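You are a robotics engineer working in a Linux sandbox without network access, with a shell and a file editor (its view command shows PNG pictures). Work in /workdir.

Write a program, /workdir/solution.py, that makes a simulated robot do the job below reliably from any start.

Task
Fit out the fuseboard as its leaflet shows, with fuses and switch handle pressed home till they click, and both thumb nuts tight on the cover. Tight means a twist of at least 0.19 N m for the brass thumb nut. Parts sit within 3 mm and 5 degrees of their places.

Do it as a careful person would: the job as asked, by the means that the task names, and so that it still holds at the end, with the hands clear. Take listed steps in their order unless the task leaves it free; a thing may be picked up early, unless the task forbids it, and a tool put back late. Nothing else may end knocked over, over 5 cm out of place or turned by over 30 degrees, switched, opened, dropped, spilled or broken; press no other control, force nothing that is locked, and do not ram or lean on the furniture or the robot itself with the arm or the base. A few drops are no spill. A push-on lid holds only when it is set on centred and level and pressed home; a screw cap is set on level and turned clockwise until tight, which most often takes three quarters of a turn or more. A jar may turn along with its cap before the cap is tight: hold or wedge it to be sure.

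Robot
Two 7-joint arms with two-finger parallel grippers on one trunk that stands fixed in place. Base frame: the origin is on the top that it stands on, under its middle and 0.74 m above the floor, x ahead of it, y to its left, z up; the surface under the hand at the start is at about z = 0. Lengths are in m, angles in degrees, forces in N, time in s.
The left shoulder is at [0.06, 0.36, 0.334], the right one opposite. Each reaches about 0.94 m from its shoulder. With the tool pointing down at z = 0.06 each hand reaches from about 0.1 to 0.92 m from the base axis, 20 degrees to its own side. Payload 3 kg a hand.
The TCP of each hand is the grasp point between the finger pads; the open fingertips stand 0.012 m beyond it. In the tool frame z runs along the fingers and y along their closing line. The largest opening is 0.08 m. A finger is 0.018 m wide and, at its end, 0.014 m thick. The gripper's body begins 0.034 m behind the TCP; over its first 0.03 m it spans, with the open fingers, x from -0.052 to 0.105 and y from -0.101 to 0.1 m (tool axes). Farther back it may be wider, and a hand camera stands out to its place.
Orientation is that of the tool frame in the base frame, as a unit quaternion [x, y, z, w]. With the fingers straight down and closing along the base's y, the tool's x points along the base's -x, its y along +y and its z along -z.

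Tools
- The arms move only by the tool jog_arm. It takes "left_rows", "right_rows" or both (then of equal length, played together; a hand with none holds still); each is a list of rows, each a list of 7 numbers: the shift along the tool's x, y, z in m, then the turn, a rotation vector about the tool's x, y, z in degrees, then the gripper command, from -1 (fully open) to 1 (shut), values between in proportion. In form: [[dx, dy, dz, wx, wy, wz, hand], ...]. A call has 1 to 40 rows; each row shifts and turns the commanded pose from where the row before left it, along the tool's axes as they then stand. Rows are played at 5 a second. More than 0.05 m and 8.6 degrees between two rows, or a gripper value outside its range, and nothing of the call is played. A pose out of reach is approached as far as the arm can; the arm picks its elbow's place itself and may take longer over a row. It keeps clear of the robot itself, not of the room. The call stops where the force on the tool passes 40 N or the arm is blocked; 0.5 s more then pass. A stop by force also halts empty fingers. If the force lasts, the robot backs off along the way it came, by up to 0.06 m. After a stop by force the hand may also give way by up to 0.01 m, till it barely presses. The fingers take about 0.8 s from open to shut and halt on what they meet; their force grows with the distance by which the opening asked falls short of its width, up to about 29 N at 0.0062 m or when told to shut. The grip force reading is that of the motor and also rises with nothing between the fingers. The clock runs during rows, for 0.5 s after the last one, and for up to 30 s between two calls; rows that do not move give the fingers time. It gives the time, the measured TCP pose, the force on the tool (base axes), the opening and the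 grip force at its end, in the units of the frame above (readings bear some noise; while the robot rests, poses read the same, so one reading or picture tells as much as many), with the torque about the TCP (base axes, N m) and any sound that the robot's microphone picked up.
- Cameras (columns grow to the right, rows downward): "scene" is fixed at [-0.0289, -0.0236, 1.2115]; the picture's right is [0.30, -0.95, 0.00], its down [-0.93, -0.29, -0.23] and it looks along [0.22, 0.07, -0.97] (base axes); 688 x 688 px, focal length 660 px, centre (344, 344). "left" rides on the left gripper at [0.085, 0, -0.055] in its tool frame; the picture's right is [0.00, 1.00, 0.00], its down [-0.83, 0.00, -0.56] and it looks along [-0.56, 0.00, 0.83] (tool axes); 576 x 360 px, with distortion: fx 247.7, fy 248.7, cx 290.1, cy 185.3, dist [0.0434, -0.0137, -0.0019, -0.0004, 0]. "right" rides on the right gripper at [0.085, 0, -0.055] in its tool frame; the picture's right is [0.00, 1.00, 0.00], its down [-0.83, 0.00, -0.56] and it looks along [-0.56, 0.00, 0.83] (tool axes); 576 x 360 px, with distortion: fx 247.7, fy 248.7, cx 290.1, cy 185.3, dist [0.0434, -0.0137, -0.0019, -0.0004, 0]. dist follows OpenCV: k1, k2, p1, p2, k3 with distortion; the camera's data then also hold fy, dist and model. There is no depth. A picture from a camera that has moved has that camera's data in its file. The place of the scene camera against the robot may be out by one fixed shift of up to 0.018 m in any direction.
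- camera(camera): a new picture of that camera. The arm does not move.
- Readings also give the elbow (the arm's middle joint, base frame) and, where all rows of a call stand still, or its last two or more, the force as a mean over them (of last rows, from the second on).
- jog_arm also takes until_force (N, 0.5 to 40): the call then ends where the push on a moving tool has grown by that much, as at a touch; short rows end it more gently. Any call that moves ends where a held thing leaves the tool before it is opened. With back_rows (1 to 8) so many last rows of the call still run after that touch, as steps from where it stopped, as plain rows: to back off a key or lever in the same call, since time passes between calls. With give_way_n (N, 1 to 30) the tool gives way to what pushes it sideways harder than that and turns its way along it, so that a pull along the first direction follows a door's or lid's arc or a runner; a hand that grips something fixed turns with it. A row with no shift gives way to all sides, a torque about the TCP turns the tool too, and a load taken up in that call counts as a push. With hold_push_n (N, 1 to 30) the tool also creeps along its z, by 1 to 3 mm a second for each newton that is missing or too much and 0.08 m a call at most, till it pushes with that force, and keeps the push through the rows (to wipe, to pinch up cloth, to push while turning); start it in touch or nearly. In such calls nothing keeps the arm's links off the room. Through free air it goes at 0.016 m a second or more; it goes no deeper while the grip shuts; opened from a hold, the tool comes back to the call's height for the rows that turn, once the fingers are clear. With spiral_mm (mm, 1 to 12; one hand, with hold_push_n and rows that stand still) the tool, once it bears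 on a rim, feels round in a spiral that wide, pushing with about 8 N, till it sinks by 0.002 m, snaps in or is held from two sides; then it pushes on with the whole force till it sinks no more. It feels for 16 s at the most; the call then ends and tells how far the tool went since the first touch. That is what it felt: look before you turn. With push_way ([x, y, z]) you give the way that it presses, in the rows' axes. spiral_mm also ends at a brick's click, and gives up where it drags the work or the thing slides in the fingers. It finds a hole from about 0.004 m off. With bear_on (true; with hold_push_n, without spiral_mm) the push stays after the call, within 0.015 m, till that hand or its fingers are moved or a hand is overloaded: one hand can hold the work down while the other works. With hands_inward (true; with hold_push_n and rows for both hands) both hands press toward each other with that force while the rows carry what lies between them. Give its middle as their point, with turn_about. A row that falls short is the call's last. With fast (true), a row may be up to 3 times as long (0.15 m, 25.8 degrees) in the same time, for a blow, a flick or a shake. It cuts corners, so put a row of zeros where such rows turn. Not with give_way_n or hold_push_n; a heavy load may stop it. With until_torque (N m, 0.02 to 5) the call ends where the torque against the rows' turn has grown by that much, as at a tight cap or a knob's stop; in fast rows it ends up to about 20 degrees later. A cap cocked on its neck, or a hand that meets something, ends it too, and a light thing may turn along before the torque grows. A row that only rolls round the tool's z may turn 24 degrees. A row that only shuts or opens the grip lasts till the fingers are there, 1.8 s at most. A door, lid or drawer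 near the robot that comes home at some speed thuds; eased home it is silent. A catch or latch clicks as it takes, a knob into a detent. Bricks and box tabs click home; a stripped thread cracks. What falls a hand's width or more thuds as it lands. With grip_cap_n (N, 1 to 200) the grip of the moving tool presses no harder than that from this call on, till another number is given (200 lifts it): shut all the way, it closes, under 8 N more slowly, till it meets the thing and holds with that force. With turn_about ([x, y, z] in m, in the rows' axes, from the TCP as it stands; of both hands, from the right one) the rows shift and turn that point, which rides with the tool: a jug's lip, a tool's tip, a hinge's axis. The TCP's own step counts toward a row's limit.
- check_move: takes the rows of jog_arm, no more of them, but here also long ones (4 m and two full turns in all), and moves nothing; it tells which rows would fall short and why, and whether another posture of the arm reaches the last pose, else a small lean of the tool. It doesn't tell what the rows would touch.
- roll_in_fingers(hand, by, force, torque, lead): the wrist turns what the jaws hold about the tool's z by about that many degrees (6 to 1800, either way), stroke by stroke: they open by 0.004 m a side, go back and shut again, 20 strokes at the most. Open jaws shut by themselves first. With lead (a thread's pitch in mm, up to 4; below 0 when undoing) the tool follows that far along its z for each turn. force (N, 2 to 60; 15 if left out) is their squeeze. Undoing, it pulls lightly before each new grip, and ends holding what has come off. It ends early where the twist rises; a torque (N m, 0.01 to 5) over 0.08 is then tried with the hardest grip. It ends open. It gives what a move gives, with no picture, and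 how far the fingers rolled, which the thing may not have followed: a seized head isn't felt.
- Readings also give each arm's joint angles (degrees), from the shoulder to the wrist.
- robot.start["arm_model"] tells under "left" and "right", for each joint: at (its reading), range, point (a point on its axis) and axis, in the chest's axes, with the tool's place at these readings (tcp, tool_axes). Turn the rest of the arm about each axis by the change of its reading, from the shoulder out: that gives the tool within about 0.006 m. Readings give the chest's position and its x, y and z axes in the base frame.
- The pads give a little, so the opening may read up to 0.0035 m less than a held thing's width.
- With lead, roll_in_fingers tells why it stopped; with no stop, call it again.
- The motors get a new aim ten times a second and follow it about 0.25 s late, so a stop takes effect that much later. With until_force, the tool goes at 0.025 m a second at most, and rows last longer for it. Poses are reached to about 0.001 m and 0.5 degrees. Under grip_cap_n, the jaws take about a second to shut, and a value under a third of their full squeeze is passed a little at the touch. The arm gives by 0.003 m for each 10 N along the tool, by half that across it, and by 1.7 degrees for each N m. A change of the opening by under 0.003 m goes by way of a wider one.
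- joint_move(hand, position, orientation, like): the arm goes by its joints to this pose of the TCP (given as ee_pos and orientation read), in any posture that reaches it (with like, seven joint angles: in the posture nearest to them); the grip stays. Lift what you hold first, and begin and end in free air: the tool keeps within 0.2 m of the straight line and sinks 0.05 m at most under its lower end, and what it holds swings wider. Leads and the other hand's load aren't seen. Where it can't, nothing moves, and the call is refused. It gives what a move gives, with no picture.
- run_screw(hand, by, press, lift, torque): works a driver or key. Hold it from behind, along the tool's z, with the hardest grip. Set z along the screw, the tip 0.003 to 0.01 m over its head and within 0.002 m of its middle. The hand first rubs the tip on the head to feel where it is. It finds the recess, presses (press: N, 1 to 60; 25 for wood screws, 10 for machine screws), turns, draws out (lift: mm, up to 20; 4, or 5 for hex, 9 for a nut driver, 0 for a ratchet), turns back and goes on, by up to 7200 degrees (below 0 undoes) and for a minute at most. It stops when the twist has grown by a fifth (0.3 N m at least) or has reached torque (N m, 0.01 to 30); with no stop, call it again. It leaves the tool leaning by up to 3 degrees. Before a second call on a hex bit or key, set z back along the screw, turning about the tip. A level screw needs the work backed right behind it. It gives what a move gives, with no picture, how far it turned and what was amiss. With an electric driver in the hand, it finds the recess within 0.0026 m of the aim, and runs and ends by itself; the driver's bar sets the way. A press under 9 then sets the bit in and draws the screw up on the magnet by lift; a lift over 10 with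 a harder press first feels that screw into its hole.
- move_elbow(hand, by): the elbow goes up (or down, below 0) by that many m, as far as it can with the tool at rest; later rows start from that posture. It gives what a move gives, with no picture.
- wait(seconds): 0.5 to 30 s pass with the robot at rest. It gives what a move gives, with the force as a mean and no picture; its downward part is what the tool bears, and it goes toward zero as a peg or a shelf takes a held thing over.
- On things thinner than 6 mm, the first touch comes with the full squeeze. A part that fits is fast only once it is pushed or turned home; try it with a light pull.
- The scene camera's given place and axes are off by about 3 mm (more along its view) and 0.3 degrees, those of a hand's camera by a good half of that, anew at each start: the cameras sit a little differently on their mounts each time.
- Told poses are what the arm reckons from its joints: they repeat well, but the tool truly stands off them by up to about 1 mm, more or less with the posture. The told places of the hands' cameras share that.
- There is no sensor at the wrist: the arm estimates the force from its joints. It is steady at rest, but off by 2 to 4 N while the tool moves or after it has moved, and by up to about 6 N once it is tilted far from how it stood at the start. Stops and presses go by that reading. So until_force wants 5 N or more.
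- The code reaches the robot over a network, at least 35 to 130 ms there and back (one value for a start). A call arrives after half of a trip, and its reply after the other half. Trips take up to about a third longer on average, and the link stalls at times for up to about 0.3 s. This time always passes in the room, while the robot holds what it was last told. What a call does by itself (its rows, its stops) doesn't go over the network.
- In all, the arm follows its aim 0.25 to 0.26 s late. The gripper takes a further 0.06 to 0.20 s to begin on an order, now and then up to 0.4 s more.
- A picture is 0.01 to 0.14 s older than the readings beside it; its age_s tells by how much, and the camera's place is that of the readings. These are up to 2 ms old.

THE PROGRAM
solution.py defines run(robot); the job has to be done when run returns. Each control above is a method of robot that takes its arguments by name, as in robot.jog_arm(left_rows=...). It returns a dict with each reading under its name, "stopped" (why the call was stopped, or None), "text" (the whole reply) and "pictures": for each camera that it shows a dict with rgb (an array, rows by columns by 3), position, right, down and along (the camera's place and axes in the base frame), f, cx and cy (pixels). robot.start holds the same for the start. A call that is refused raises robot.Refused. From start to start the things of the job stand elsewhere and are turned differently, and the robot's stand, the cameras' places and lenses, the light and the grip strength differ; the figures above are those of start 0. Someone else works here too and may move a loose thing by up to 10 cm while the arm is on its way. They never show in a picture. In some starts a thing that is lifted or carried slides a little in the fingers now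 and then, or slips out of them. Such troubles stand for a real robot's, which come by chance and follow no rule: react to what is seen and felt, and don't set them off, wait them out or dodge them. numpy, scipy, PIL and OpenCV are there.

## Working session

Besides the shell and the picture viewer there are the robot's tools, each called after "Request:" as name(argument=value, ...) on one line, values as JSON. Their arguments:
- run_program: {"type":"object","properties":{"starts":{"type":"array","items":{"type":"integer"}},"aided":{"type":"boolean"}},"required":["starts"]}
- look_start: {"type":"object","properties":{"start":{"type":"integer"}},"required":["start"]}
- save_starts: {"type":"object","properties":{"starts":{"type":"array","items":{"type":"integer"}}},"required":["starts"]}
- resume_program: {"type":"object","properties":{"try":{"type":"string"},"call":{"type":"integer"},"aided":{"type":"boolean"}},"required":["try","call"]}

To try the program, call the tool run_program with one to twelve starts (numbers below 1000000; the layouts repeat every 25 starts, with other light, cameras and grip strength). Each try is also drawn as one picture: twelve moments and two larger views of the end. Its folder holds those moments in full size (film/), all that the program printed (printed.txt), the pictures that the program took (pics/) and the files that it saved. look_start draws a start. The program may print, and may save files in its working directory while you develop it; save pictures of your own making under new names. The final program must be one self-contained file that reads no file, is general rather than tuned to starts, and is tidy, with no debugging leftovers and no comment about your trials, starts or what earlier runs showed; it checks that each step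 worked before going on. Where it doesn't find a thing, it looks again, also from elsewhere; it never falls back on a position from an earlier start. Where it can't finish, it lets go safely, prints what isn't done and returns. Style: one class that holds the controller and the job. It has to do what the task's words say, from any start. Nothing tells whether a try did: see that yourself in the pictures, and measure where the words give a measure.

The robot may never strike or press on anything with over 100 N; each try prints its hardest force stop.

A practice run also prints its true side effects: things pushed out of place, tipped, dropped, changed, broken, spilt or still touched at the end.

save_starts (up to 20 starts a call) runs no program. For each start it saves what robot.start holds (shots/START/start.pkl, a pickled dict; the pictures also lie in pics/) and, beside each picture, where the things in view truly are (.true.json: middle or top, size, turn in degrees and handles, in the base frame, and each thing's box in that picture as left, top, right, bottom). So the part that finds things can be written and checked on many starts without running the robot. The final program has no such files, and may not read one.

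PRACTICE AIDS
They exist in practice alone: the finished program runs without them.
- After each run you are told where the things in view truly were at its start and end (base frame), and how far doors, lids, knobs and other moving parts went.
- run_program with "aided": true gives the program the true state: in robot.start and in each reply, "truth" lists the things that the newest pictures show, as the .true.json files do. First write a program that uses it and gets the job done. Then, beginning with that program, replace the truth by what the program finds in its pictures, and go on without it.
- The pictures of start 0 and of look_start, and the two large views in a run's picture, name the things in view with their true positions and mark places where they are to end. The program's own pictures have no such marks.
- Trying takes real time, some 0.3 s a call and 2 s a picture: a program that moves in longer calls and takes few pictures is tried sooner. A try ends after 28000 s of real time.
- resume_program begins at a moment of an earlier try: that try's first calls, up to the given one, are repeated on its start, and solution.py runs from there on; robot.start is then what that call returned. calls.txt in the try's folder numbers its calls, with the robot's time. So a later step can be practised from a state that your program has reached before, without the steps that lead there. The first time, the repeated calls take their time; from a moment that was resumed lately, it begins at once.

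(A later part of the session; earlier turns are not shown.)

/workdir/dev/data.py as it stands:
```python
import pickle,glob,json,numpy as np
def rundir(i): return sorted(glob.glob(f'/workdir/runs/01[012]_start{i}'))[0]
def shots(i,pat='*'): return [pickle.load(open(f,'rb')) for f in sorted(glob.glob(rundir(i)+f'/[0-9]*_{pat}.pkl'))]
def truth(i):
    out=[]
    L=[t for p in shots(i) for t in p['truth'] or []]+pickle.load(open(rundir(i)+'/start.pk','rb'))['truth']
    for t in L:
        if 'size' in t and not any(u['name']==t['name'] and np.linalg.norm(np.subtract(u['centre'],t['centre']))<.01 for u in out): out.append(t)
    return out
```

```bash
cd /workdir; sed -n 1,345p src/e_class.py
```

```text
# ---------------------------------------------------------------- the job

# Where each part's foot sits on the board, how far above that it may first touch (mm), and whether it clicks.
SEATS = {"shield": (58.5, 13, False), "carrier": (63.7, 11, True), "handle": (70.5, 10.5, True),
         "cover": (58.5, 61, False), "nut": (114.3, 5, False)}
# Spots on the left half of the table to look down on, and for each new search a set of its own.
SURVEYS = [[(0.14, 0.66), (0.38, 0.52), (0.44, 0.2), (0.2, 0.08)],
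           [(0.0, 0.62), (0.35, 0.76), (0.58, 0.55), (0.33, 0.34), (0.55, 0.12), (0.1, 0.12), (0.3, 0.0)]]
UNSEEN = np.array([box((-100, 900), (-1200, 1200), (0, 270))])
HOVER_HEIGHT = 0.185
NUT_GRIP, NUT_OPENING, STROKE = 0.0155, 0.036, 216.0
# Offsets on the board (mm) to try in turn when a part won't go in.
NUDGES = [(0, 0), (0, 0), (1.2, 0), (-1.2, 0), (0, 1), (0, -1), (2.2, 0), (-2.2, 0)]


class Fitter:
    """Drives the two arms and does the job."""

    def __init__(self, robot):
        self.robot, self.readings, self.sounds = robot, robot.start, []
        chest = np.array(robot.start["chest position"])
        self.arms = {hand: arm_chain(robot.start["arm_model"][hand], chest) for hand in HANDS}
        self.mounts = {hand: SimpleNamespace(shifts=[], error=np.eye(4), table=np.full(3, 135.0)) for hand in HANDS}
        self.aims = {hand: self.tool(hand) for hand in HANDS}
        self.openings = dict.fromkeys(HANDS, 0.08)
        self.loads = dict.fromkeys(HANDS)
        self.parked = {hand: self.rest_posture(hand, (0.12, 0.72 * side)) for hand, side in zip(HANDS, (1, -1))}
        self.things, self.unseen, self.table, self.unreachable = [], UNSEEN, None, []
        self.to_do = []
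        self.board, self.cover = self.add("board"), self.add("cover", "brown")
        self.add("rest")
        self.add("leaflet")

    def add(self, kind, paint=None):
        self.things.append(SimpleNamespace(kind=kind, paint=paint, shape=SHAPES[kind], pose=None, seat=None,
                                           hold=None, surface=None, score=0.0))
        return self.things[-1]

    def known(self, *left_out):
        return [thing for thing in self.things if thing.pose is not None and not any(thing is o for o in left_out)]

    # ---- the robot's state

    def note(self, reply):
        self.readings = reply
        if reply.get("heard"):
            self.sounds.append(str(reply["heard"]))
        return not reply["stopped"]

    def tool(self, hand):
        rotation = Rotation.from_quat(self.readings[hand + "_orientation"]).as_matrix()
        return frame(rotation, self.readings[hand + "_ee_pos"])

    def posture(self, hand):
        return np.radians(self.readings[hand + "_joint angles"])

    def width(self, hand):
        return self.readings[hand + "_width"]

    def holding(self, hand):
        return self.loads[hand] is not None and self.width(hand) > 0.006

    def load_boxes(self, hand):
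        load = self.loads[hand]
        return NOTHING if load is None else moved(load.hold, load.shape.boxes)

    def arm_boxes(self, hand, posture):
        arm = self.arms[hand]
        return np.concatenate([arm.base, link_boxes(arm, posture[None])[0],
                               moved(tool_poses(arm, posture[None])[0], hand_boxes(self.width(hand)))])

    # ---- short moves

    def command(self, hand):
        return float(np.clip(1 - self.openings[hand] / 0.04, -1, 1))

    def glide(self, hand, *poses, step=0.03, **options):
        """Moves the tool through the poses; False where it was stopped."""
        rows, end = jog_rows([self.aims[hand], *poses], step, self.command(hand))
        arrived = all(self.note(self.robot.jog_arm(**{hand + "_rows": rows[first:first + 40]}, **options))
                      for first in range(0, len(rows), 40))
        self.aims[hand] = end if arrived else self.tool(hand)
        return arrived

    def grip(self, hand, opening):
        self.openings[hand] = min(opening, 0.08)
        self.note(self.robot.jog_arm(**{hand + "_rows": [[0] * 6 + [self.command(hand)]]}))

    def in_reach(self, hand, poses):
        rows, _ = jog_rows([self.aims[hand], *poses], 0.03, self.command(hand))
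        return "every row is in reach" in self.robot.check_move(**{hand + "_rows": rows[:40]})["text"]

    # ---- long moves

    def obstacles(self, hand, *left_out, other_parked=True):
        other = HANDS[hand == "left"]
        return np.concatenate([boxes_of(self.known(*left_out)), self.unseen, TABLE, MAST,
                               self.arm_boxes(other, self.parked[other] if other_parked else self.posture(other))])

    def room(self, hand, postures, gripper, obstacles):
        """How far the arm and the boxes on its tool stay from everything, for each posture."""
        arm = self.arms[hand]
        tools, links = moved(tool_poses(arm, postures), gripper), link_boxes(arm, postures)[:, 2:]
        return np.minimum.reduce([clearance(tools, obstacles), clearance(links, obstacles) - 5 * MM,
                                  own_clearance(arm, postures, gripper) + 5 * MM])

    def postures_for(self, hand, pose, gripper, obstacles, margin):
        """The clear postures that reach a pose, the easiest first."""
        arm = self.arms[hand]
        if np.linalg.norm(pose[:3, 3] - arm.point[1]) > 0.95:
            return []
        postures, reached = solve_postures(arm, pose, seed_postures(arm, pose))
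        postures = postures[reached & (self.room(hand, postures, gripper, obstacles) > margin)]
        return list(postures[np.argsort(awkwardness(arm, postures))])

    def rest_posture(self, hand, toward, roll=REST_POSTURE[6]):
        x, y = np.array(toward[:2]) - self.arms[hand].point[0, :2]
        return np.array([np.arctan2(y, x) * self.arms[hand].axis[0, 2], *REST_POSTURE[1:6], roll])

    def route(self, hand, goal):
        """Postures between which the arm can go straight, by its joints, to the goal; None if there are none."""
        start, arm = self.posture(hand), self.arms[hand]
        gripper = np.concatenate([hand_boxes(self.width(hand)), self.load_boxes(hand)])
        obstacles = self.obstacles(hand, other_parked=False)
        a, b = (self.rest_posture(hand, tool_poses(arm, end[None])[0, :3, 3], end[6]) for end in (start, goal))
        ahead = self.rest_posture(hand, (1, arm.point[0, 1]), (start[6] + goal[6]) / 2)
        for margin, vias in product((0.018, 0.008), (
                [], [(start + goal) / 3 + (a + b) / 6], [(a + b) / 2], [a], [b], [a, b], [ahead], [a, ahead, b])):
            path = [start, *vias, goal]
            legs = (self.room(hand, np.linspace(p, q, 32), gripper, obstacles) for p, q in zip(path, path[1:]))
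            if all(gaps.min() > min(margin, gaps[0] - 2 * MM, gaps[-1] - 2 * MM) for gaps in legs):
                return path
        return None

    def travel(self, hand, goal):
        """Takes the arm to a posture; False where it found no way, was stopped or lost its load."""
        path = self.route(hand, goal)
        if path is None:
            return False
        legs = list(zip(path, path[1:]))
        while legs:
            start, end = legs.pop(0)
            tools = tool_poses(self.arms[hand], np.linspace(start, end, 21))
            points = tools[:, :3, 3]
            swerve = np.linalg.norm(points - np.linspace(points[0], points[-1], 21), axis=1).max()
            if swerve > 0.16 or points[:, 2].min() < points[[0, -1], 2].min() - 0.04:
                legs[:0] = [(start, (start + end) / 2), ((start + end) / 2, end)]
            elif abs(end - start).max() > 0.01:
                try:
                    arrived = self.note(self.robot.joint_move(
                        hand=hand, position=points[-1].tolist(), like=np.degrees(end).tolist(),
                        orientation=Rotation.from_matrix(tools[-1, :3, :3]).as_quat().tolist()))
                except self.robot.Refused:
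                    return False
                self.aims[hand] = tools[-1] if arrived else self.tool(hand)
                if not arrived:
                    return False
        return True

    def park(self, hand):
        return abs(self.posture(hand) - self.parked[hand])[:6].max() < 0.25 or self.travel(hand, self.parked[hand])

    def make_way_for(self, hand):
        other = HANDS[hand == "left"]
        if not (self.park(other) or self.park(hand) and self.park(other)):
            raise RuntimeError(f"the {other} arm can't get out of the way")

    # ---- looking

    def view_from(self, hand, picture):
        other = HANDS[hand == "left"]
        screens = [moved(self.tool(hand), hand_boxes(self.width(hand))[:4]), MAST,
                   self.arms[hand].base, link_boxes(self.arms[hand], self.posture(hand)[None])[0, :4],
                   self.arm_boxes(other, self.posture(other))]
        return make_view(picture, self.tool(hand), self.mounts[hand], np.concatenate(screens))

    def look(self, hand):
        return self.view_from(hand, self.robot.camera(camera=hand)["pictures"][hand])

    def look_from(self, hand, poses):
        """A list with the view from the first of these tool poses that the hand gets to, or an empty one."""
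        self.make_way_for(hand)
        gripper = np.concatenate([hand_boxes(self.width(hand)), self.load_boxes(hand)])
        for pose in poses:
            for posture in self.postures_for(hand, pose, gripper, self.obstacles(hand), 0.015)[:1]:
                if self.travel(hand, posture):
                    return [self.look(hand)]
        return []

    def look_down(self, hand, spot, distance, swing=0.0):
        x, y = np.array(spot[:2]) - self.arms[hand].point[0, :2]
        facing = np.degrees(np.arctan2(y, x)) + swing
        return self.look_from(hand, [aim_camera((*spot[:2], 0), distance + farther, facing, pitch)
                                     for farther, pitch in ((0, 34), (0, 50), (0.08, 34), (0, 15), (0.1, 0))])

    def look_round(self, spots, swing=0.0):
        views = []
        for hand, side in zip(HANDS, (1, -1)):
            self.grip(hand, 0.0)
            for x, y in spots:
                views += self.look_down(hand, (x, y * side), 0.42, swing * side)
            views += self.look_from(hand, [aim_camera((0.68, 0.1 * side, 0.1), 0.52, -15 * side, -10)])
        return views

    def look_at_board(self, hand):
        views = []
        for yaw in heading(self.board.pose) + np.array([0, 180]):
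            views += self.look_from(hand, [aim_camera(centre_of(self.board), distance, yaw + aside, pitch) for
                                           aside in (0, 45, -45) for distance, pitch in ((0.24, 0), (0.3, 30))])
        return views

    def move_board(self, pose):
        """Takes over a measured pose of the board, as far as it can have moved on the table."""
        self.board.pose = shift(*pose[:2, 3]) @ turn("z", heading(pose))
        for thing in self.things:
            if thing.seat is not None:
                thing.pose = self.board.pose @ thing.seat

    def find_large(self, views, thing):
        """Finds the board, the cover, the rest or the leaflet in pictures taken from high up."""
        score, pose = sweep(views, thing.kind)
        if score > LEAST_SWEEP[thing.kind]:
            thing.pose = fit_edges(views, thing.shape, pose, [10, 10, 0.01, 0.01, 0.01, 4], NOTHING, (6, 5, 4, 3, 2))
            if thing is self.board:
                self.move_board(thing.pose)

    def calibrate(self, views):
        """Fits the cameras' mounts together with the board and the small parts."""
        things = [thing for thing in self.known() if thing is self.board or thing.kind not in PATCHES]
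        bodies = [(thing.shape, thing.pose, [5, 5, 0.01, 0.01, 0.01, 4], boxes_of(self.known(thing, self.cover)))
                  for thing in things]
        for thing, pose in zip(things, fit_together(views, bodies, (5, 4, 3, 3, 2, 2), [1.5, 1.5, 2.5, 0.3, 0.3, 0.3])):
            thing.pose = pose

    def observe(self, views):
        """Checks the loose things that these pictures show against them, and looks for those that are missing."""
        eyes, doubtful = np.array([view.told[:3, 3] for view in views]), []
        for thing in self.known():
            if thing.paint and thing.seat is None:
                screens = boxes_of(self.known(thing, self.cover))
                near = np.linalg.norm(eyes - centre_of(thing), axis=1).min() < (0.33 if len(views) == 1 else 0.7)
                if near and agreement(views, thing, thing.pose, screens)[1] > (0.15 if thing is self.cover else 0.5):
                    thing.score, thing.pose = settle(views, thing, thing.pose, screens)
                    if thing.score < (0.25 if thing is self.cover else SURE_MATCH):
                        doubtful.append((thing.score, thing, thing.pose))
                        thing.pose = None
        missing = [thing for thing in self.things if thing.pose is None and thing.hold is None]
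        find_parts(views, [thing for thing in missing if thing.kind not in PATCHES], self.known(), doubtful)
        for thing in missing:
            if thing.kind in PATCHES and len(views) > 1:
                self.find_large(views, thing)

    def survey(self):
        """Finds everything, calibrates the cameras and reads the board's label; gives the ways' colours."""
        views = [self.view_from(hand, self.robot.start["pictures"][hand]) for hand in HANDS]
        for spots in SURVEYS:
            views += self.look_round(spots)
            self.observe(views)
            if len(self.known()) == len(self.things):
                break
        if self.board.pose is None:
            raise RuntimeError("the fuseboard is nowhere to be seen")
        self.unseen = UNSEEN.copy()
        self.unseen[0, :4] = raised(UNSEEN[0, :4], -0.2)
        self.calibrate(views)
        for hand in HANDS[::-1]:
            views += self.look_at_board(hand)
        self.calibrate(views)
        order = read_label(views, self.board)
        if order is None:
            raise RuntimeError("the fuseboard's label can't be read")
        for kind, paint in [*product(("shield", "carrier"), order), ("handle", "orange")] + [("nut", "brass")] * 2:
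            self.add(kind, paint)
        self.observe(views)
        self.calibrate(views)
        self.table = ConvexHull(np.vstack([apply(thing.pose, thing.shape.corners)[:, :2] for thing in self.known()]))
        self.unseen = NOTHING
        return order

    def search(self, wanted, near, tries):
        """Looks for one of the wanted things: first round the place where it was last, then everywhere."""
        if near is not None and tries < 3:
            hand = HANDS[int(near[1] < 0)]
            self.grip(hand, 0.0)
            self.observe(sum((self.look_down(hand, near, 0.38, swing) for swing in (-50, 50)), []) or [self.look(hand)])
        for spots, swing in zip(SURVEYS * 2, (0, 0, 60, -60)):
            if any(thing.pose is not None for thing in wanted):
                return
            self.observe(self.look_round(spots, swing))
        if all(thing.pose is None for thing in wanted):
            raise RuntimeError(f"no {wanted[0].paint} {wanted[0].kind} is to be seen")

    # ---- planning

    def descent(self, hand, pose, rise, opening, load, obstacles):
        """A way down to a tool pose, straight for the last rise: the hover above it, and what it all costs."""
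        if any(hand == other and apart(pose, missed) < 0.02 and angle(pose, missed) < 7
               for other, missed in self.unreachable):
            return None
        arm, gripper, low = self.arms[hand], hand_boxes(opening), raised(pose, rise)
        outward = unit((pose[:3, 3] - arm.point[0]) * [1, 1, 0])
        backward = np.array([0, 0, 1]) - pose[:3, 2]
        hanging = (pose[2, 3] - moved(pose, load)[:, 2, 3] + load[:, 4, 2]).max(initial=0.012)
        height = max(HOVER_HEIGHT, 0.14 + hanging, low[2, 3] + 0.03) - low[2, 3]
        hovers = [shift(*backward / backward[2] * height) @ low, raised(low, height)] + [
            frame(Rotation.from_rotvec(np.cross([0, 0, 1], outward) * np.radians(tilt)).as_matrix() @ pose[:3, :3],
                  low[:3, 3] + outward * out + [0, 0, height]) for out, tilt in ((0.1, 0), (0.04, 25), (0.1, 35))]
        for posture in self.postures_for(hand, pose, gripper, obstacles, 2 * MM)[:2]:
            for style, hover in enumerate(hovers):
                poses = np.concatenate([between(pose, low, np.linspace(0, 1, 4)),
                                        between(low, hover, np.linspace(0, 1, 8))])
                postures, reached = solve_postures(arm, poses, np.tile(posture, (len(poses), 1)), 20)
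                if not reached.all() or abs(np.diff(postures, axis=0)).max() > 0.4:
                    continue
                gaps = self.room(hand, postures, gripper, obstacles)
                gaps[4:] = np.minimum(gaps[4:], self.room(hand, postures[4:], np.concatenate([gripper, load]), obstacles))
                if gaps.min() > 2 * MM and gaps[-1] > 0.012:
                    cost = awkwardness(arm, postures).max() * 0.5 + 0.1 * style
                    return SimpleNamespace(pose=pose, low=low, hover=hover, posture=postures[-1], cost=cost)
        return None

    def plan(self, thing, pose, targets, rise, most_lean):
        """The cheapest way to take a thing from a pose to one of the targets: hand, grasp and both descents."""
        around = np.concatenate([boxes_of(self.known(thing)), TABLE, MAST] + [arm.base for arm in self.arms.values()])
        obstacles = {hand: self.obstacles(hand, thing) for hand in HANDS}
        best, descents = SimpleNamespace(cost=np.inf), {}

        def way_down(hand, tool, height, opening, load):
            key = (hand, *tool[:3].round(3).ravel())
            if key not in descents:
                descents[key] = self.descent(hand, tool, height, opening, load, obstacles[hand])
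            return descents[key] or SimpleNamespace(cost=np.inf)

        for pitch in sorted({0.0, *np.outer([1, -1], [10, 20, 28, 33, 40, 48, 52, 56]).ravel()}, key=abs):
            if abs(pitch) / 20 + 0.5 > best.cost:
                break
            options = []
            for width, tools, costs in grasps_on(thing.shape, pose, pitch):
                narrow, wide = (hand_boxes(width + gap) for gap in (0.005, 0.011))
                tight = crowding(clearance(moved(tools, narrow), around, 0.01)) + 0.7
                roomy = crowding(clearance(moved(tools, wide), around, 0.01))
                costs = costs + np.minimum(tight, roomy) + abs(pitch) / 20
                openings = width + np.where(tight < roomy, 0.005, 0.011)
```

```bash
cd /workdir; sed -n 346,700p src/e_class.py
```

```text
                few = [k for k in np.argsort(costs)[:20] if np.isfinite(costs[k])]
                for target in targets if few else []:
                    places = target @ inverse(pose) @ tools[few]
                    slant = 180 - lean(places[0])
                    if slant < most_lean:
                        totals = costs[few] + crowding(clearance(moved(places, wide), around, 0.01)) + (slant / 45) ** 2
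                        k = few[totals.argmin()]
                        options.append((totals.min(), tools[k], places[totals.argmin()], width, openings[k], target))
            for (cost, tool, place, width, opening, target), hand in product(sorted(options, key=lambda o: o[0]), HANDS):
                cost += 0.3 * (abs(self.posture(hand) - self.parked[hand])[:6].max() < 0.25)
                hold = inverse(tool) @ pose
                load = moved(hold, thing.shape.boxes)
                if cost + 0.3 < best.cost:
                    pick = way_down(hand, tool, 0.04, opening, load)
                    if cost + pick.cost + 0.15 < best.cost:
                        total = cost + pick.cost + way_down(hand, place, rise, width + 0.011, load).cost
                        if total < best.cost:
                            best = SimpleNamespace(cost=total, hand=hand, pick=pick, hold=hold, width=width,
                                                   opening=opening, target=target)
        return best if np.isfinite(best.cost) else None

    def targets_at(self, thing, seat):
        """The poses in which a thing fits a seat on the board."""
        spins = [turn("z", spin) for spin in np.arange(0.0, 360, thing.shape.spin or 30)]
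        if thing.kind == "shield":
            spins += [spin @ thing.shape.rests[0] @ shift(z=thing.shape.size[2]) @ UPSIDE_DOWN for spin in spins]
        return self.board.pose @ seat @ np.array(spins)

    def plan_to_seat(self, thing, pose, seat):
        return self.plan(thing, pose, self.targets_at(thing, seat), (SEATS[thing.kind][1] + 8) * MM, 42)

    def free_spots(self, thing, near):
        """Places on the table with room round them, the handiest first."""
        spots = np.mgrid[0.1:0.7:0.025, -0.7:0.7:0.025].reshape(2, -1).T
        spots = spots[(spots @ self.table.equations[:, :2].T + self.table.equations[:, 2]).max(1) < 0]
        around = np.concatenate([boxes_of(self.known(thing)), MAST] + [arm.base for arm in self.arms.values()])
        column = np.array([box((0, 0), (0, 0), (10, 30))])
        gaps = clearance(moved(shift(*spots.T), column), around, 0.13) - thing.shape.size[:2].min() / 2
        reach = np.array([np.linalg.norm(spots - arm.point[0, :2], axis=1) for arm in self.arms.values()])
        costs = (-12 * gaps + 6 * np.maximum(0.36 - reach, 0).sum(0) + 2 * np.maximum(reach - 0.65, 0).sum(0)
                 + np.linalg.norm(spots - near[:2], axis=1))
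        chosen = []
        for k in np.argsort(costs):
            if gaps[k] > 0.035 and all(np.linalg.norm(spots[k] - spot) > 0.07 for spot in chosen + [near[:2]]):
                chosen.append(spots[k])
        return chosen[:10]

    def targets_on(self, thing, spot, rest):
        """The poses in which a thing can lie at a spot in this way without touching anything."""
        middle = shift(*-centre_of(thing, rest)[:2]) @ rest
        targets = shift(*spot) @ turn("z", np.arange(0.0, 360, 30)) @ middle
        return targets[clearance(moved(targets, thing.shape.boxes), boxes_of(self.known(thing))) > 0.015]

    def plan_detour(self, thing, pose, seat):
        """A move to a free spot from which a thing can be seated, or at least lies more nearly upright."""
        spots = self.free_spots(thing, pose[:3, 3])
        for rest in thing.shape.rests:
            if lean(rest) > 1 and lean(rest) > lean(pose) + 10:
                break
            for spot in spots:
                plan = self.plan(thing, pose, self.targets_on(thing, spot, rest), 0.03, 68)
                if plan and (lean(rest) > 1 or self.plan_to_seat(thing, plan.target, seat)):
                    return plan
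        return None

    def way_to(self, hand, targets, rise):
        """Carries the load to a hover above the handiest of the targets; gives that descent, or None."""
        thing, ways = self.loads[hand], []
        opening, obstacles = self.width(hand) + 0.011, self.obstacles(hand)
        places = targets @ inverse(thing.hold)
        for target, place, cost in zip(targets, places, crowding(
                clearance(moved(places, hand_boxes(opening)), obstacles, 0.01) + 0.5 * MM)):
            way = np.isfinite(cost) and lean(place) > 110 and self.descent(
                hand, place, rise, opening, self.load_boxes(hand), obstacles)
            if way:
                way.target, way.cost = target, way.cost + cost + 0.1 * abs(way.posture - self.posture(hand)).max()
                ways.append(way)
        for way in sorted(ways, key=lambda way: way.cost):
            if self.travel(hand, way.posture) and self.in_reach(hand, [way.low, way.pose]):
                return way
            if not self.holding(hand):
                break
            self.unreachable.append((hand, way.pose))
        return None

    # ---- handling

    def fetch(self, thing, plan):
        """Picks a thing up; False where it has been moved, is out of reach or isn't in the fingers."""
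        hand, pick, planned = plan.hand, plan.pick, thing.pose
        self.make_way_for(hand)
        self.grip(hand, plan.opening)
        if not (self.travel(hand, pick.posture) and self.in_reach(hand, [pick.low, pick.pose])):
            self.unreachable.append((hand, pick.pose))
            return False
        for height in (0.04, 0.0):
            self.observe([self.look(hand)])
            if thing.pose is None or apart(thing.pose, planned) > 0.008 or angle(thing.pose, planned) > 10:
                break
            grasp = thing.pose @ inverse(plan.hold)
            if clearance(moved(grasp, hand_boxes(plan.opening)), self.obstacles(hand, thing)) < 1 * MM:
                break
            self.glide(hand, raised(grasp, height), **({} if height else {"step": 0.005, "until_force": 9}))
            if apart(self.tool(hand), raised(grasp, height)) > 2.5 * MM:
                break
        else:
            self.grip(hand, 0.0)
            if abs(self.width(hand) - plan.width + 1 * MM) < 3 * MM:
                self.take_up(hand, thing, grasp @ plan.hold)
                self.glide(hand, raised(grasp, 0.02), step=0.015)
                self.glide(hand, raised(grasp, 0.04), pick.hover)
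                return self.holding(hand)
            self.grip(hand, plan.opening)
        self.withdraw(hand, pick)
        return False

    def take_up(self, hand, thing, pose):
        """Notes how a thing that the fingers have just closed on sits in them, and how it looks there."""
        view = self.look(hand)
        thing.hold = fit_hold(view, thing.shape, inverse(view.tool) @ pose)
        thing.surface = surface_of(view, thing.shape, view.tool @ thing.hold)
        thing.pose, self.loads[hand] = None, thing

    def withdraw(self, hand, way):
        aim = self.aims[hand]
        self.glide(hand, raised(aim, max(0, way.low[2, 3] - aim[2, 3])), way.hover)

    def release(self, hand):
        """Takes the load off the fingers and opens them."""
        self.glide(hand, self.tool(hand))
        self.grip(hand, self.width(hand) + 0.012)
        self.forget_load(hand)

    def forget_load(self, hand):
        if self.loads[hand] is not None:
            self.loads[hand].hold = self.loads[hand] = None

    def measure_load(self, hand):
        """Measures how the load sits in the fingers now, and gives the picture."""
        view, thing = self.look(hand), self.loads[hand]
        slide, thing.score = slide_in_fingers(view, thing)
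        if not np.allclose(slide, np.eye(4)):
            thing.hold = fit_hold(view, thing.shape, slide @ thing.hold)
        view.screens = np.concatenate([view.screens, moved(self.tool(hand), self.load_boxes(hand))
                                       if thing is not self.cover else NOTHING])
        return view

    def measure_board(self, view):
        """The board's pose as this picture has it, with the arm's own error; None where it isn't there."""
        screens = boxes_of(self.known(self.board, self.cover))
        pose = fit_edges([view], self.board.shape, self.board.pose, [1.5, 1.5, 1, 0.15, 0.15, 0.4], screens,
                         (5, 4, 3, 2, 2))
        self.board.score = agreement([view], self.board, pose, screens)[0]
        return pose if self.board.score > 0.3 else None

    def set_down(self, hand, targets):
        """Stands the load on the table at one of the targets; False where it is still in the fingers."""
        thing = self.loads[hand]
        way = self.way_to(hand, targets, 0.03)
        if way is None:
            return not self.holding(hand)
        for height in (0.03, -0.5 * MM):
            self.measure_load(hand)
            self.glide(hand, raised(way.target @ inverse(thing.hold), height),
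                       **({} if height > 0 else {"step": 0.003, "until_force": 8}))
            if not self.holding(hand):
                self.withdraw(hand, way)
                return True
        self.release(hand)
        thing.pose = way.target
        self.glide(hand, raised(self.aims[hand], 0.04), step=0.01)
        self.glide(hand, way.hover)
        self.observe([self.look(hand)])
        return True

    def put_aside(self, hand):
        """Stands the load on any free spot, as nearly the way it hangs as it can lie."""
        thing = self.loads[hand]
        hanging = self.tool(hand) @ thing.hold
        for rest in sorted(thing.shape.rests, key=lambda rest: -rest[2, :3] @ hanging[2, :3]):
            for spot in self.free_spots(thing, hanging[:3, 3]):
                if self.set_down(hand, self.targets_on(thing, spot, rest)):
                    return
        raise RuntimeError(f"there is no place to put the {thing.kind} down")

    def press_home(self, hand, goal, clicks):
        """Lowers the load into its seat, where the tool is at the goal; True once it is home."""
        def height():
            return (self.tool(hand) - goal)[2, 3]

        if not clicks:
            for force in (7, 12):
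                if not self.glide(hand, raised(goal, -1.5 * MM), step=0.004, until_force=force) or height() < 1.5 * MM:
                    if height() < 1.5 * MM:
                        break
            return height() < 1.5 * MM
        self.sounds.clear()
        give = (0.15 + 0.15 * goal[2, 2] ** 2) * MM
        self.glide(hand, raised(goal, 3 * MM), step=0.002, until_force=14)
        for force in (13, 19, 25, 28):
            if "snap" in " ".join(self.sounds) or not self.holding(hand) or height() > 8.5 * MM:
                break
            self.glide(hand, raised(goal, height() - force * give), step=0.002)
        return "snap" in " ".join(self.sounds[-1:])

    def insert(self, hand, seat):
        """Fits the load into its seat and lets go of it; False where that didn't come off."""
        thing = self.loads[hand]
        _, entry, clicks = SEATS[thing.kind]
        way = self.way_to(hand, self.targets_at(thing, seat), (entry + 8) * MM)
        if way is None:
            return False
        fitted = inverse(self.board.pose) @ way.target
        for offset in [None, *NUDGES]:
            board = self.measure_board(self.measure_load(hand)) if self.holding(hand) else None
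            if board is None:
                self.withdraw(hand, way)
                self.find_board_again(hand)
                return False
            self.move_board(board)
            goal = board @ shift(*np.array(offset or (0, 0)) * MM) @ fitted @ inverse(thing.hold)
            if clearance(moved(goal, hand_boxes(self.width(hand))), self.obstacles(hand)) < 0.5 * MM:
                break
            if offset is None:
                self.glide(hand, raised(goal, min(0.07, self.aims[hand][2, 3] - goal[2, 3])),
                           raised(goal, (entry + 8) * MM), step=0.02)
                continue
            if self.glide(hand, raised(goal, (entry + 2) * MM)) and self.press_home(hand, goal, clicks):
                self.release(hand)
                self.glide(hand, raised(self.aims[hand], 0.045), step=0.015)
                seated = self.is_seated(hand, thing, fitted)
                self.withdraw(hand, way)
                return seated
            self.glide(hand, raised(self.aims[hand], (goal - self.aims[hand])[2, 3] + (entry + 8) * MM), step=0.008)
        self.withdraw(hand, way)
        return False

    def is_seated(self, hand, thing, fitted):
        """Looks whether a thing that was just let go of sits in its place."""
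        thing.seat, thing.pose = fitted, self.board.pose @ fitted
        view = self.look(hand)
        board = self.measure_board(view)
        expected = (self.board.pose if board is None else board) @ fitted
        screens = boxes_of(self.known(thing, self.board))
        pose = fit_edges([view], thing.shape, expected, [1.5, 1.5, 1.5, 1.5, 1.5, 1.5 if thing.shape.spin else 0.01],
                         screens, (5, 4, 3, 2, 2))
        thing.score = agreement([view], thing, pose, screens)[0]
        if thing.score < 0.15 or apart(pose, expected) > 7 * MM or "pop" in " ".join(self.sounds[-1:]):
            thing.seat, thing.pose = None, pose if thing.score > GOOD_MATCH else None
        return thing.seat is not None

    def find_board_again(self, hand):
        if self.holding(hand):
            self.find_large(sum((self.look_down(hand, centre_of(self.board), 0.45, swing) for swing in (-50, 50)), []),
                            self.board)

    # ---- the steps

    def install(self, kind, paint, x):
        """Brings a loose part of this sort into its seat at x on the board, whatever it takes; gives the part."""
        seat = shift(x * MM, 0, SEATS[kind][0] * MM)
        wanted = [thing for thing in self.things if (thing.kind, thing.paint) == (kind, paint) and thing.seat is None]
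        near, searches = None, 0
        for _ in range(12):
            if all(thing.pose is None for thing in wanted):
                self.search(wanted, near, searches)
                searches += 1
            found = sorted((thing for thing in wanted if thing.pose is not None), key=lambda thing: lean(thing.pose) > 20)
            for planner, thing in product((self.plan_to_seat, self.plan_detour), found):
                plan = planner(thing, thing.pose, seat)
                if plan:
                    break
            else:
                near = centre_of(found[0])
                for thing in found:
                    thing.pose = None
                self.unreachable.clear()
                continue
            hand, near = plan.hand, centre_of(thing)
            if self.fetch(thing, plan):
                if planner == self.plan_detour:
                    self.set_down(hand, plan.target[None])
                elif self.insert(hand, seat) or self.holding(hand) and self.insert(hand, seat):
                    return thing
                near = self.tool(hand)[:3, 3]
            if self.holding(hand):
                self.put_aside(hand)
            if self.loads[hand] is not None:
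                print(f"The {paint} {kind} slipped out of the fingers.")
                near = self.tool(hand)[:3, 3]
                self.forget_load(hand)
        raise RuntimeError(f"the {paint} {kind} can't be seated")

    def take_hold_of_nut(self, nut):
        """Brings a hand down round a nut on its stud, with the wrist free to turn; gives the hand and its way."""
        ways = []
        for hand, yaw in product(HANDS, np.arange(0.0, 360, 30)):
            pose, obstacles = pointing_down(nut.pose[:3, 3] + [0, 0, NUT_GRIP], yaw), self.obstacles(hand, nut)
            way = self.descent(hand, pose, 0.03, NUT_OPENING, NOTHING, obstacles)
            swept = moved(pose @ turn("z", np.arange(0.0, STROKE + 1, 15)), hand_boxes(NUT_OPENING)[4:])
            if way and clearance(swept, obstacles).min() > 5 * MM:
                ways.append((way.cost, hand, way))
        for _, hand, way in sorted(ways, key=lambda entry: entry[0]):
            self.make_way_for(hand)
            self.grip(hand, NUT_OPENING)
            if self.travel(hand, way.posture) and self.in_reach(hand, [way.low, way.pose]):
                return hand, way
        raise RuntimeError("a thumb nut is out of reach")

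    def work(self):
        """Does the job, step by step as the leaflet lists it."""
        order = self.survey()
        self.to_do = [(kind, paint, x) for kind in ("shield", "carrier") for paint, x in zip(order, WAYS)]
        self.to_do += [("handle", "orange", 130.0), ("cover", "brown", np.mean(STUDS))]
        self.to_do += [("nut", "brass", x) for x in STUDS]
        self.carry_on()

    def carry_on(self):
        while self.to_do:
            thing = self.install(*self.to_do[0])
            if thing.kind == "nut":
                self.tighten(thing)
            self.to_do.pop(0)

    def stand_clear(self):
        for hand in HANDS:
            if self.holding(hand):
                self.put_aside(hand)
            self.park(hand)


def run(robot):
    fitter = Fitter(robot)
    try:
        fitter.work()
    except (RuntimeError, robot.Refused) as trouble:
        print(f"Stopped, because {trouble}. Not done: {fitter.to_do}")
    fitter.stand_clear()
```

```bash
cd /workdir; cat dev/tail.py dev/sum.py dev/x_nut.py dev/lib.py
```

```text
# ================================================================ DEV ONLY
import os, pickle, time, traceback, functools, base64, zlib
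np.set_printoptions(precision=4, suppress=True, linewidth=200)
_LOG = open("log.txt", "w")
_S = SimpleNamespace(n=0, depth=0, last=None, truth=None)
def L(*a):
    print("  " * _S.depth + " ".join(str(x) for x in a), file=_LOG, flush=True)
def P(pose):
    if pose is None: return "None"
    return "(%.1f %.1f %.1f y%.1f l%.1f)" % (*pose[:3, 3] * 1e3, heading(pose), lean(pose))
def show(v):
    if isinstance(v, np.ndarray) and v.shape == (4, 4): return P(v)
    if isinstance(v, np.ndarray): return str(v.round(3)) if v.size < 8 else "arr%s" % (v.shape,)
    if isinstance(v, SimpleNamespace):
        if hasattr(v, "kind"): return "<%s %s %s %.2f>" % (v.paint, v.kind, P(v.pose), v.score)
        if hasattr(v, "pick"): return "<plan %s c%.1f pick%s hold%s open %.1f to%s>" % (v.hand, v.cost, P(v.pick.pose), P(v.hold), v.opening * 1e3, P(v.target))
        if hasattr(v, "hover"): return "<way %s>" % P(v.pose)
        return "<ns>"
    if isinstance(v, (list, tuple)): return "[%s]" % (", ".join(map(show, v)) if len(v) < 4 else len(v))
    if isinstance(v, float): return "%.4g" % v
    return str(v)
class Logged:
    def __init__(s, robot):
        s._r = robot; s.start = robot.start; s.Refused = robot.Refused; _S.last = robot.start
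    def __getattr__(s, name):
        def call(**k):
            try: r = getattr(s._r, name)(**k)
            except s.Refused as e:
                L("REFUSED", name, str(e)[:200]); raise
            _S.n += 1
            if name == "camera":
                h = k["camera"]; d = dict(r["pictures"][h]); d["cam"] = h; d["truth"] = _S.truth = r.get("truth")
                d["read"] = {a: b for a, b in _S.last.items() if a not in ("pictures", "truth")}
                pickle.dump(d, open("p%04d.pkl" % _S.n, "wb")); L("#%d" % _S.n, "camera", h)
            elif name == "check_move":
                if "every row" not in r["text"]: L("#%d" % _S.n, "check", r["text"][:200].replace("\n", " "))
            else:
                _S.last = r
                h = k.get("hand") or ("left" if "left_rows" in k else "right")
                pose = frame(Rotation.from_quat(r[h + "_orientation"]).as_matrix(), r[h + "_ee_pos"])
                L("#%d" % _S.n, "t%.0f" % r["clock"], name[:5], h[0], len(k.get(h + "_rows", [])) or "", "uf%s" % k["until_force"] if "until_force" in k else "", P(pose),
                  "F", r[h + "_wrist_force"], "Tz", r[h + "_wrist_torque"][2], "w%.1f" % (r[h + "_width"] * 1e3), *(["STOP", r["stopped"][:110]] if r["stopped"] else []), *(["HEARD", r["heard"]] if r.get("heard") else []))
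            return r
        return call
def _trace(name, after=None):
    fn = getattr(Fitter, name)
    @functools.wraps(fn)
    def wrapped(self, *a, **k):
        L(">", name, *map(show, a)); _S.depth += 1; t = time.process_time()
        try: r = fn(self, *a, **k)
        finally: _S.depth -= 1
        L("<", name, show(r), "%.1fs" % (time.process_time() - t) if time.process_time() - t > 1 else "", after(self, r, *a) if after else "")
        return r
    setattr(Fitter, name, wrapped)
def truth_err(thing, pose):
    c = centre_of(thing, pose)
    ts = [t for t in _S.truth or [] if "size" in t and thing.kind in t["name"]]
    if not ts: return ""
    t = min(ts, key=lambda t: np.linalg.norm(c - t["centre"]))
    return "TRUE err %s yaw %s tilt %s z %s" % (((c - t["centre"]) * 1e3).round(1), t.get("yaw"), t.get("tilt"), t.get("foot_top_z"))
def _things(self, r, *a):
    for t in self.things: L("   ", show(t), "seated" * (t.seat is not None))
    for h in HANDS: L("    mount", h, self.mounts[h].error[:3, 3] * 1e3, Rotation.from_matrix(self.mounts[h].error[:3, :3]).as_rotvec(degrees=True))
    return ""
def _load(self, r, hand):
    t = self.loads[hand]
    return "hold %s score %.2f %s" % (P(t.hold), t.score, truth_err(t, self.tool(hand) @ t.hold))
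for _n, _a in dict(survey=_things, search=_things, plan_to_seat=None, plan_detour=None, way_to=None, fetch=None, set_down=None, put_aside=None, press_home=None, insert=None,
                   is_seated=lambda s, r, h, t, f: show(t) + truth_err(t, s.board.pose @ f), measure_load=_load,
                   measure_board=lambda s, r, v: "score %.2f" % s.board.score, find_board_again=None, install=None, tighten=None, take_hold_of_nut=None, stand_clear=None).items():
    if hasattr(Fitter, _n): _trace(_n, _a)
_observe = Fitter.observe
def observe(self, views, *a, **k):
    before = [(t.pose, t.score) for t in self.things]; t0 = time.process_time()
    r = _observe(self, views, *a, **k)
    for t, (p, sc) in zip(self.things, before):
        if t.pose is not p:
            L("  obs", show(t), "" if p is None or t.pose is None else "moved %.1f %.1f" % (apart(p, t.pose) * 1e3, angle(p, t.pose)), "NEW" * (p is None), "LOST" * (t.pose is None))
    if time.process_time() - t0 > 1.5: L("  observe took %.1f" % (time.process_time() - t0))
    return r
Fitter.observe = observe
_travel = Fitter.travel
def travel(self, hand, goal):
    r = _travel(self, hand, goal)
    if not r: L("TRAVEL FAILED", hand, np.degrees(goal).round(0), "from", np.degrees(self.posture(hand)).round(0))
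    return r
Fitter.travel = travel
def dump_state(self):
    d = {k: v for k, v in self.__dict__.items() if k not in ("robot", "readings")}
    shapes = [t.shape for t in self.things]
    for t in self.things: t.shape = None
    pickle.dump(d, open("ck%04d.pkl" % _S.n, "wb"))
    for t, s in zip(self.things, shapes): t.shape = s
    L("CHECKPOINT", _S.n)
for _n in ("install", "tighten"):
    def _ck(fn):
        def wrapped(self, *a, **k):
            dump_state(self); return fn(self, *a, **k)
        return wrapped
    if hasattr(Fitter, _n): setattr(Fitter, _n, _ck(getattr(Fitter, _n)))
def restore(robot, blob, n):
    f = Fitter.__new__(Fitter); f.__dict__.update(pickle.loads(zlib.decompress(base64.b64decode(blob))))
    f.robot, f.readings = robot, robot.start; _S.n = n
    for t in f.things: t.shape = SHAPES[t.kind]
    return f
_run = run
def run(robot):
    robot = Logged(robot); L(os.getcwd())
    try:
        if "experiment" in globals(): experiment(robot)
        elif "BLOB" in globals():
            f = restore(robot, BLOB, BLOB_N); f.carry_on(); f.stand_clear()
        else: _run(robot)
    except Exception:
        L(traceback.format_exc()); print(traceback.format_exc()[-700:])
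    print("calls", _S.n, "clock", _S.last["clock"], "cpu %.0f" % time.process_time())
"""sum.py RUN [from to]: condensed log"""
import sys,re,glob
d=glob.glob('/workdir/runs/'+sys.argv[1]+'*')[0] if '_' not in sys.argv[1] else '/workdir/runs/'+sys.argv[1]
n=t=0; lo,hi=(int(sys.argv[2]),int(sys.argv[3])) if len(sys.argv)>3 else (0,10**9); full=len(sys.argv)>4
cur=''; 
for l in open(d+'/log.txt'):
    s=l.strip(); m=re.match(r'#(\d+)(?: t(\d+))?',s)
    if m: n=int(m[1]); t=int(m[2] or t)
    if not lo<=n<=hi: continue
    if full:
        if not s.startswith(('> measure','> plan','> way_to')) and 'camera' not in s: print(s[:int(sys.argv[4])].replace('jog_a ','').replace(', ',' '))
        continue
    if s.startswith('> install'): print(cur); cur='#%d t%d %s:'%(n,t,s[10:])
    elif s.startswith('> tighten'): cur+=' TIGHTEN'
    elif s.startswith('< plan_to_seat <') : m=re.search(r'plan (\w)\w+ (c\S+) pick\((\S+) (\S+) \S+ \S+ l([\d.]+)',s); cur+=' %s%.0f'%(m[1],180-float(m[5]))
    elif s.startswith('< plan_detour'): cur+=' DETOUR'+('' if '<plan' in s else '-None')
    elif s.startswith('< measure_load'): cur+=' h'+re.search(r'score (\S+)',s)[1][1:]
    elif s.startswith('< measure_board'): cur+=' b'+re.search(r'score (\S+)',s)[1][1:]
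    elif s.startswith('< is_seated'): cur+=' s'+re.search(r' (-?\d\.\d\d)>',s)[1][1:]+('' if 'True' in s[:20] else ' NOTSEATED#%d'%n)
    elif s.startswith('<') and re.match(r'< \w+ (False|None)',s) and s.split()[1] not in('put_aside','search','tighten','stand_clear','find_board_again'): cur+=' %s-FAIL#%d'%(s.split()[1],n)
    elif s.startswith(('> search','> put_aside','> find_board','> set_down')): cur+=' %s#%d'%(s.split()[1].upper(),n)
    elif s.startswith('REFUSED'): cur+=' REFUSED#%d'%n
    elif s.startswith('TRAVEL'): cur+=' NOTRAVEL#%d'%n
    elif 'HEARD' in s: cur+=' <%s>'%s.split('HEARD')[1].strip()[:30]
    elif 'STOP' in s and 'uf' not in s and 'roll' not in s: cur+=' STOP#%d(%s)'%(n,s.split('STOP')[1][:40])
    elif 'LOST' in s and t>100: cur+=' LOST#%d(%s)'%(n,' '.join(s.split()[1:3])[1:])
    elif 'NEW' in s and t>100: cur+=' NEW#%d(%s)'%(n,' '.join(s.split()[1:3])[1:])
    elif s.startswith('#') and ' check ' in s: cur+=' CHECK#%d'%n
    elif s.startswith('Traceback'): cur+=' TRACEBACK'
if not full: print(cur); print('#%d t%d'%(n,t))
def tighten(self, nut):
    hand, way = self.take_hold_of_nut(nut)
    R = self.robot
    def jog(rows, **k):
        self.note(R.jog_arm(**{hand + "_rows": rows}, **k))
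    self.glide(hand, way.low)
    view = self.look(hand); b = self.measure_board(view); self.move_board(b)
    goal = frame(way.pose[:3, :3], nut.pose[:3, 3] + [0, 0, NUT_GRIP])
    self.glide(hand, goal, step=0.01)
    L([(k, v) for k, v in self.readings.items() if "allow" in k], self.readings[hand + "_joint angles"])
    def nutstate():
        self.look(hand); L("NUT", [(t["centre"], t["yaw"], t["foot_top_z"]) for t in _S.truth if "nut" in t["name"]])
    if nut.seat[0, 3] < 0:
        for by in (1440, 1800):
            r = R.roll_in_fingers(hand=hand, by=by, force=15, torque=0.3, lead=1.0); self.note(r)
            L([l for l in r["text"].split("\n") if not l.startswith(("left", "right", "chest"))]); nutstate()
        self.aims[hand] = self.tool(hand)
    else:
        allow = [v for k, v in self.readings.items() if "allow" in k and k.startswith(hand)][0]
        back = int((-allow[1] - 10) // 24)
        if back > 0: jog([[0, 0, 0, 0, 0, -24, 0.1]] * back)
        for s in range(12):
            jog([[0, 0, 0, 0, 0, 0, 1]])
            jog([[0, 0, 0.001 / 15, 0, 0, 24, 1]] * 9, until_torque=0.15)
            stop = self.readings["stopped"]
            L([(k, v) for k, v in self.readings.items() if "allow" in k], self.readings[hand + "_joint angles"])
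            if stop: nutstate()
            if stop and s > 6: break
            jog([[0, 0, 0, 0, 0, 0, 0.1]]); jog([[0, 0, 0, 0, 0, -24, 0.1]] * 9)
        jog([[0, 0, 0, 0, 0, 0, 0.1]]); jog([[0, 0, 0, 0, 0, -24, 0.1]] * 3)
    nutstate()
    jog([[0, 0, 0, 0, 0, -2, 0.1]] * 2); jog([[0, 0, 0, 0, 0, 2, 0.1]] * 2)
    jog([[0, 0, 0, 0, 0, 0, 1]])
    for s in range(14):
        jog([[0, 0, 0, 0, 0, 3, 1]] + [[0, 0, 0, 0, 0, 0, 1]] * 2)
        L(self.readings[hand + "_wrist_torque"], self.readings[hand + "_finger_force"]); nutstate()
    jog([[0, 0, 0, 0, 0, 0, 0.1]]); nutstate()
    self.aims[hand] = self.tool(hand); self.withdraw(hand, way)
Fitter.tighten = tighten
import sys,glob,time,pickle,numpy as np,cv2
sys.path.insert(0,'/workdir/dev')
from data import *
np.set_printoptions(precision=3,suppress=True,linewidth=170)
for _f in sorted(glob.glob('/workdir/src/[a-d]_*.py')): exec(compile(open(_f).read(),_f,'exec'))
def tool_of(r,h): return frame(Rotation.from_quat(r[h+'_orientation']).as_matrix(),r[h+'_ee_pos'])
def arms_of(st): return {h:arm_chain(st['arm_model'][h],np.array(st['chest position'])) for h in HANDS}
def new_mounts(): return {h:SimpleNamespace(shifts=[],error=np.eye(4),table=np.full(3,135.)) for h in HANDS}
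def screens_of(arms,r,h):
    o=HANDS[h=='left']
    return np.concatenate([moved(tool_of(r,h),hand_boxes(r[h+'_width'])[:4]),moved(tool_of(r,o),hand_boxes(r[o+'_width'])),MAST]+[np.concatenate([arms[k].base,link_boxes(arms[k],np.radians(r[k+'_joint angles'])[None])[0][:4 if k==h else 6]]) for k in HANDS])
def views_of(i,pat='survey',mounts=None):
    arms=arms_of(pickle.load(open(rundir(i)+'/start.pk','rb'))); mounts=mounts or new_mounts()
    out=[]
    extra=[]
    if pat=='survey':
        st=pickle.load(open(f'/workdir/shots/{i}/start.pkl','rb')); extra=[dict(st['pictures'][h],cam=h,read=st) for h in HANDS]
    for p in shots(i,pat)+extra:
        v=make_view(p,tool_of(p['read'],p['cam']),mounts[p['cam']],screens_of(arms,p['read'],p['cam'])); v.rgb=p['rgb']; v.hand=p['cam']; v.read=p['read']; out.append(v)
    return out,mounts
NO=np.zeros((0,5,4))
def draw(view,items,sc=1,screens=NO):
    im=cv2.resize(view.rgb[:,:,::-1].copy(),None,fx=sc,fy=sc,interpolation=cv2.INTER_CUBIC)
    for shape,pose in items:
        e=outline(view,shape,pose,screens)
        for u,b in zip(e.pixels,e.bounds): cv2.circle(im,tuple(np.round((u+.5)*sc-.5).astype(int)),int(sc>1.5),(0,255,0) if b else (255,0,255),-1)
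    return im[::-1,::-1].copy()
def tile(ims,cols,out='/workdir/tmp/a.png'):
    ims=list(ims)
    while len(ims)%cols: ims.append(ims[0]*0)
    cv2.imwrite(out,np.vstack([np.hstack(ims[i:i+cols]) for i in range(0,len(ims),cols)]))
def mk(kind,paint=None,pose=None): return SimpleNamespace(kind=kind,paint=paint,shape=SHAPES[kind],pose=pose,score=0)
ORDER=['red','blue','white','green','white','yellow']
def kit(): return [mk('shield',c) for c in ORDER]+[mk('carrier',c) for c in ORDER]+[mk('handle','orange'),mk('nut','brass'),mk('nut','brass')]
def bigs(i,V):
    import os
    f=f'/workdir/tmp/big{i}.pkl'
    if not os.path.exists(f):
        pickle.dump({k:fit_edges(V,SHAPES[k],sweep(V,k)[1],[10,10,.01,.01,.01,4],NO,(6,5,4,3,2)) for k in PATCHES},open(f,'wb'))
    return [mk(k,None,p) for k,p in pickle.load(open(f,'rb')).items()]
def tname(t):
    w=t['name'].split(); return (w[-1],{'handle':'orange'}.get(w[-1],w[0]))
def pic(run,n,mounts=None):
    import os
    d=glob.glob('/workdir/runs/'+run)[0]; p=pickle.load(open(f'{d}/p{n:04d}.pkl','rb'))
    cks=[f for f in sorted(glob.glob(d+'/ck*.pkl'))]; ck=pickle.load(open(([f for f in cks if int(f[-8:-4])<=n] or cks[:1])[-1],'rb'))
    for t in ck['things']: t.shape=SHAPES[t.kind]
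    if not hasattr(ck['mounts']['left'],'shifts'): [setattr(m,'shifts',[]) for m in ck['mounts'].values()]
    v=make_view(p,tool_of(p['read'],p['cam']),ck['mounts'][p['cam']],screens_of(ck['arms'],p['read'],p['cam'])); v.rgb=p['rgb']; v.hand=p['cam']; v.read=p['read']; v.truth=p['truth']; v.ck=SimpleNamespace(**ck)
    return v
import re
def held_cases(run,most=2):
    "(picture number, kind, paint, planned hold, index of the measure since the pick)"
    out=[]; k=0; lines=open(glob.glob('/workdir/runs/'+run)[0]+'/log.txt').read().split('\n')
    for i,l in enumerate(lines):
        m=re.search(r'> fetch <(\w+) (\w+) .*hold\((\S+) (\S+) (\S+) y(\S+) l([\d.]+)\)',l)
        if m:
            paint,kind=m[1],m[2]; x,y,z,yw,ln=map(float,m.groups()[2:]); k=0
            c=[shift(x*MM,y*MM,z*MM)@turn('y',s*ln)@turn('z',a) for s in(1,-1) for a in(0,90,180,270)]
            c=[h for h in c if abs((heading(h)-yw+180)%360-180)<10]; hold=min(c,key=lambda h:np.linalg.norm(np.cross(unit(h[:3,3]),h[:3,2])))
        if '> measure_load' in l:
            if k<most: out.append((int(re.search(r'#(\d+)',lines[i+1])[1]),kind,paint,hold,k))
            k+=1
    return out
```

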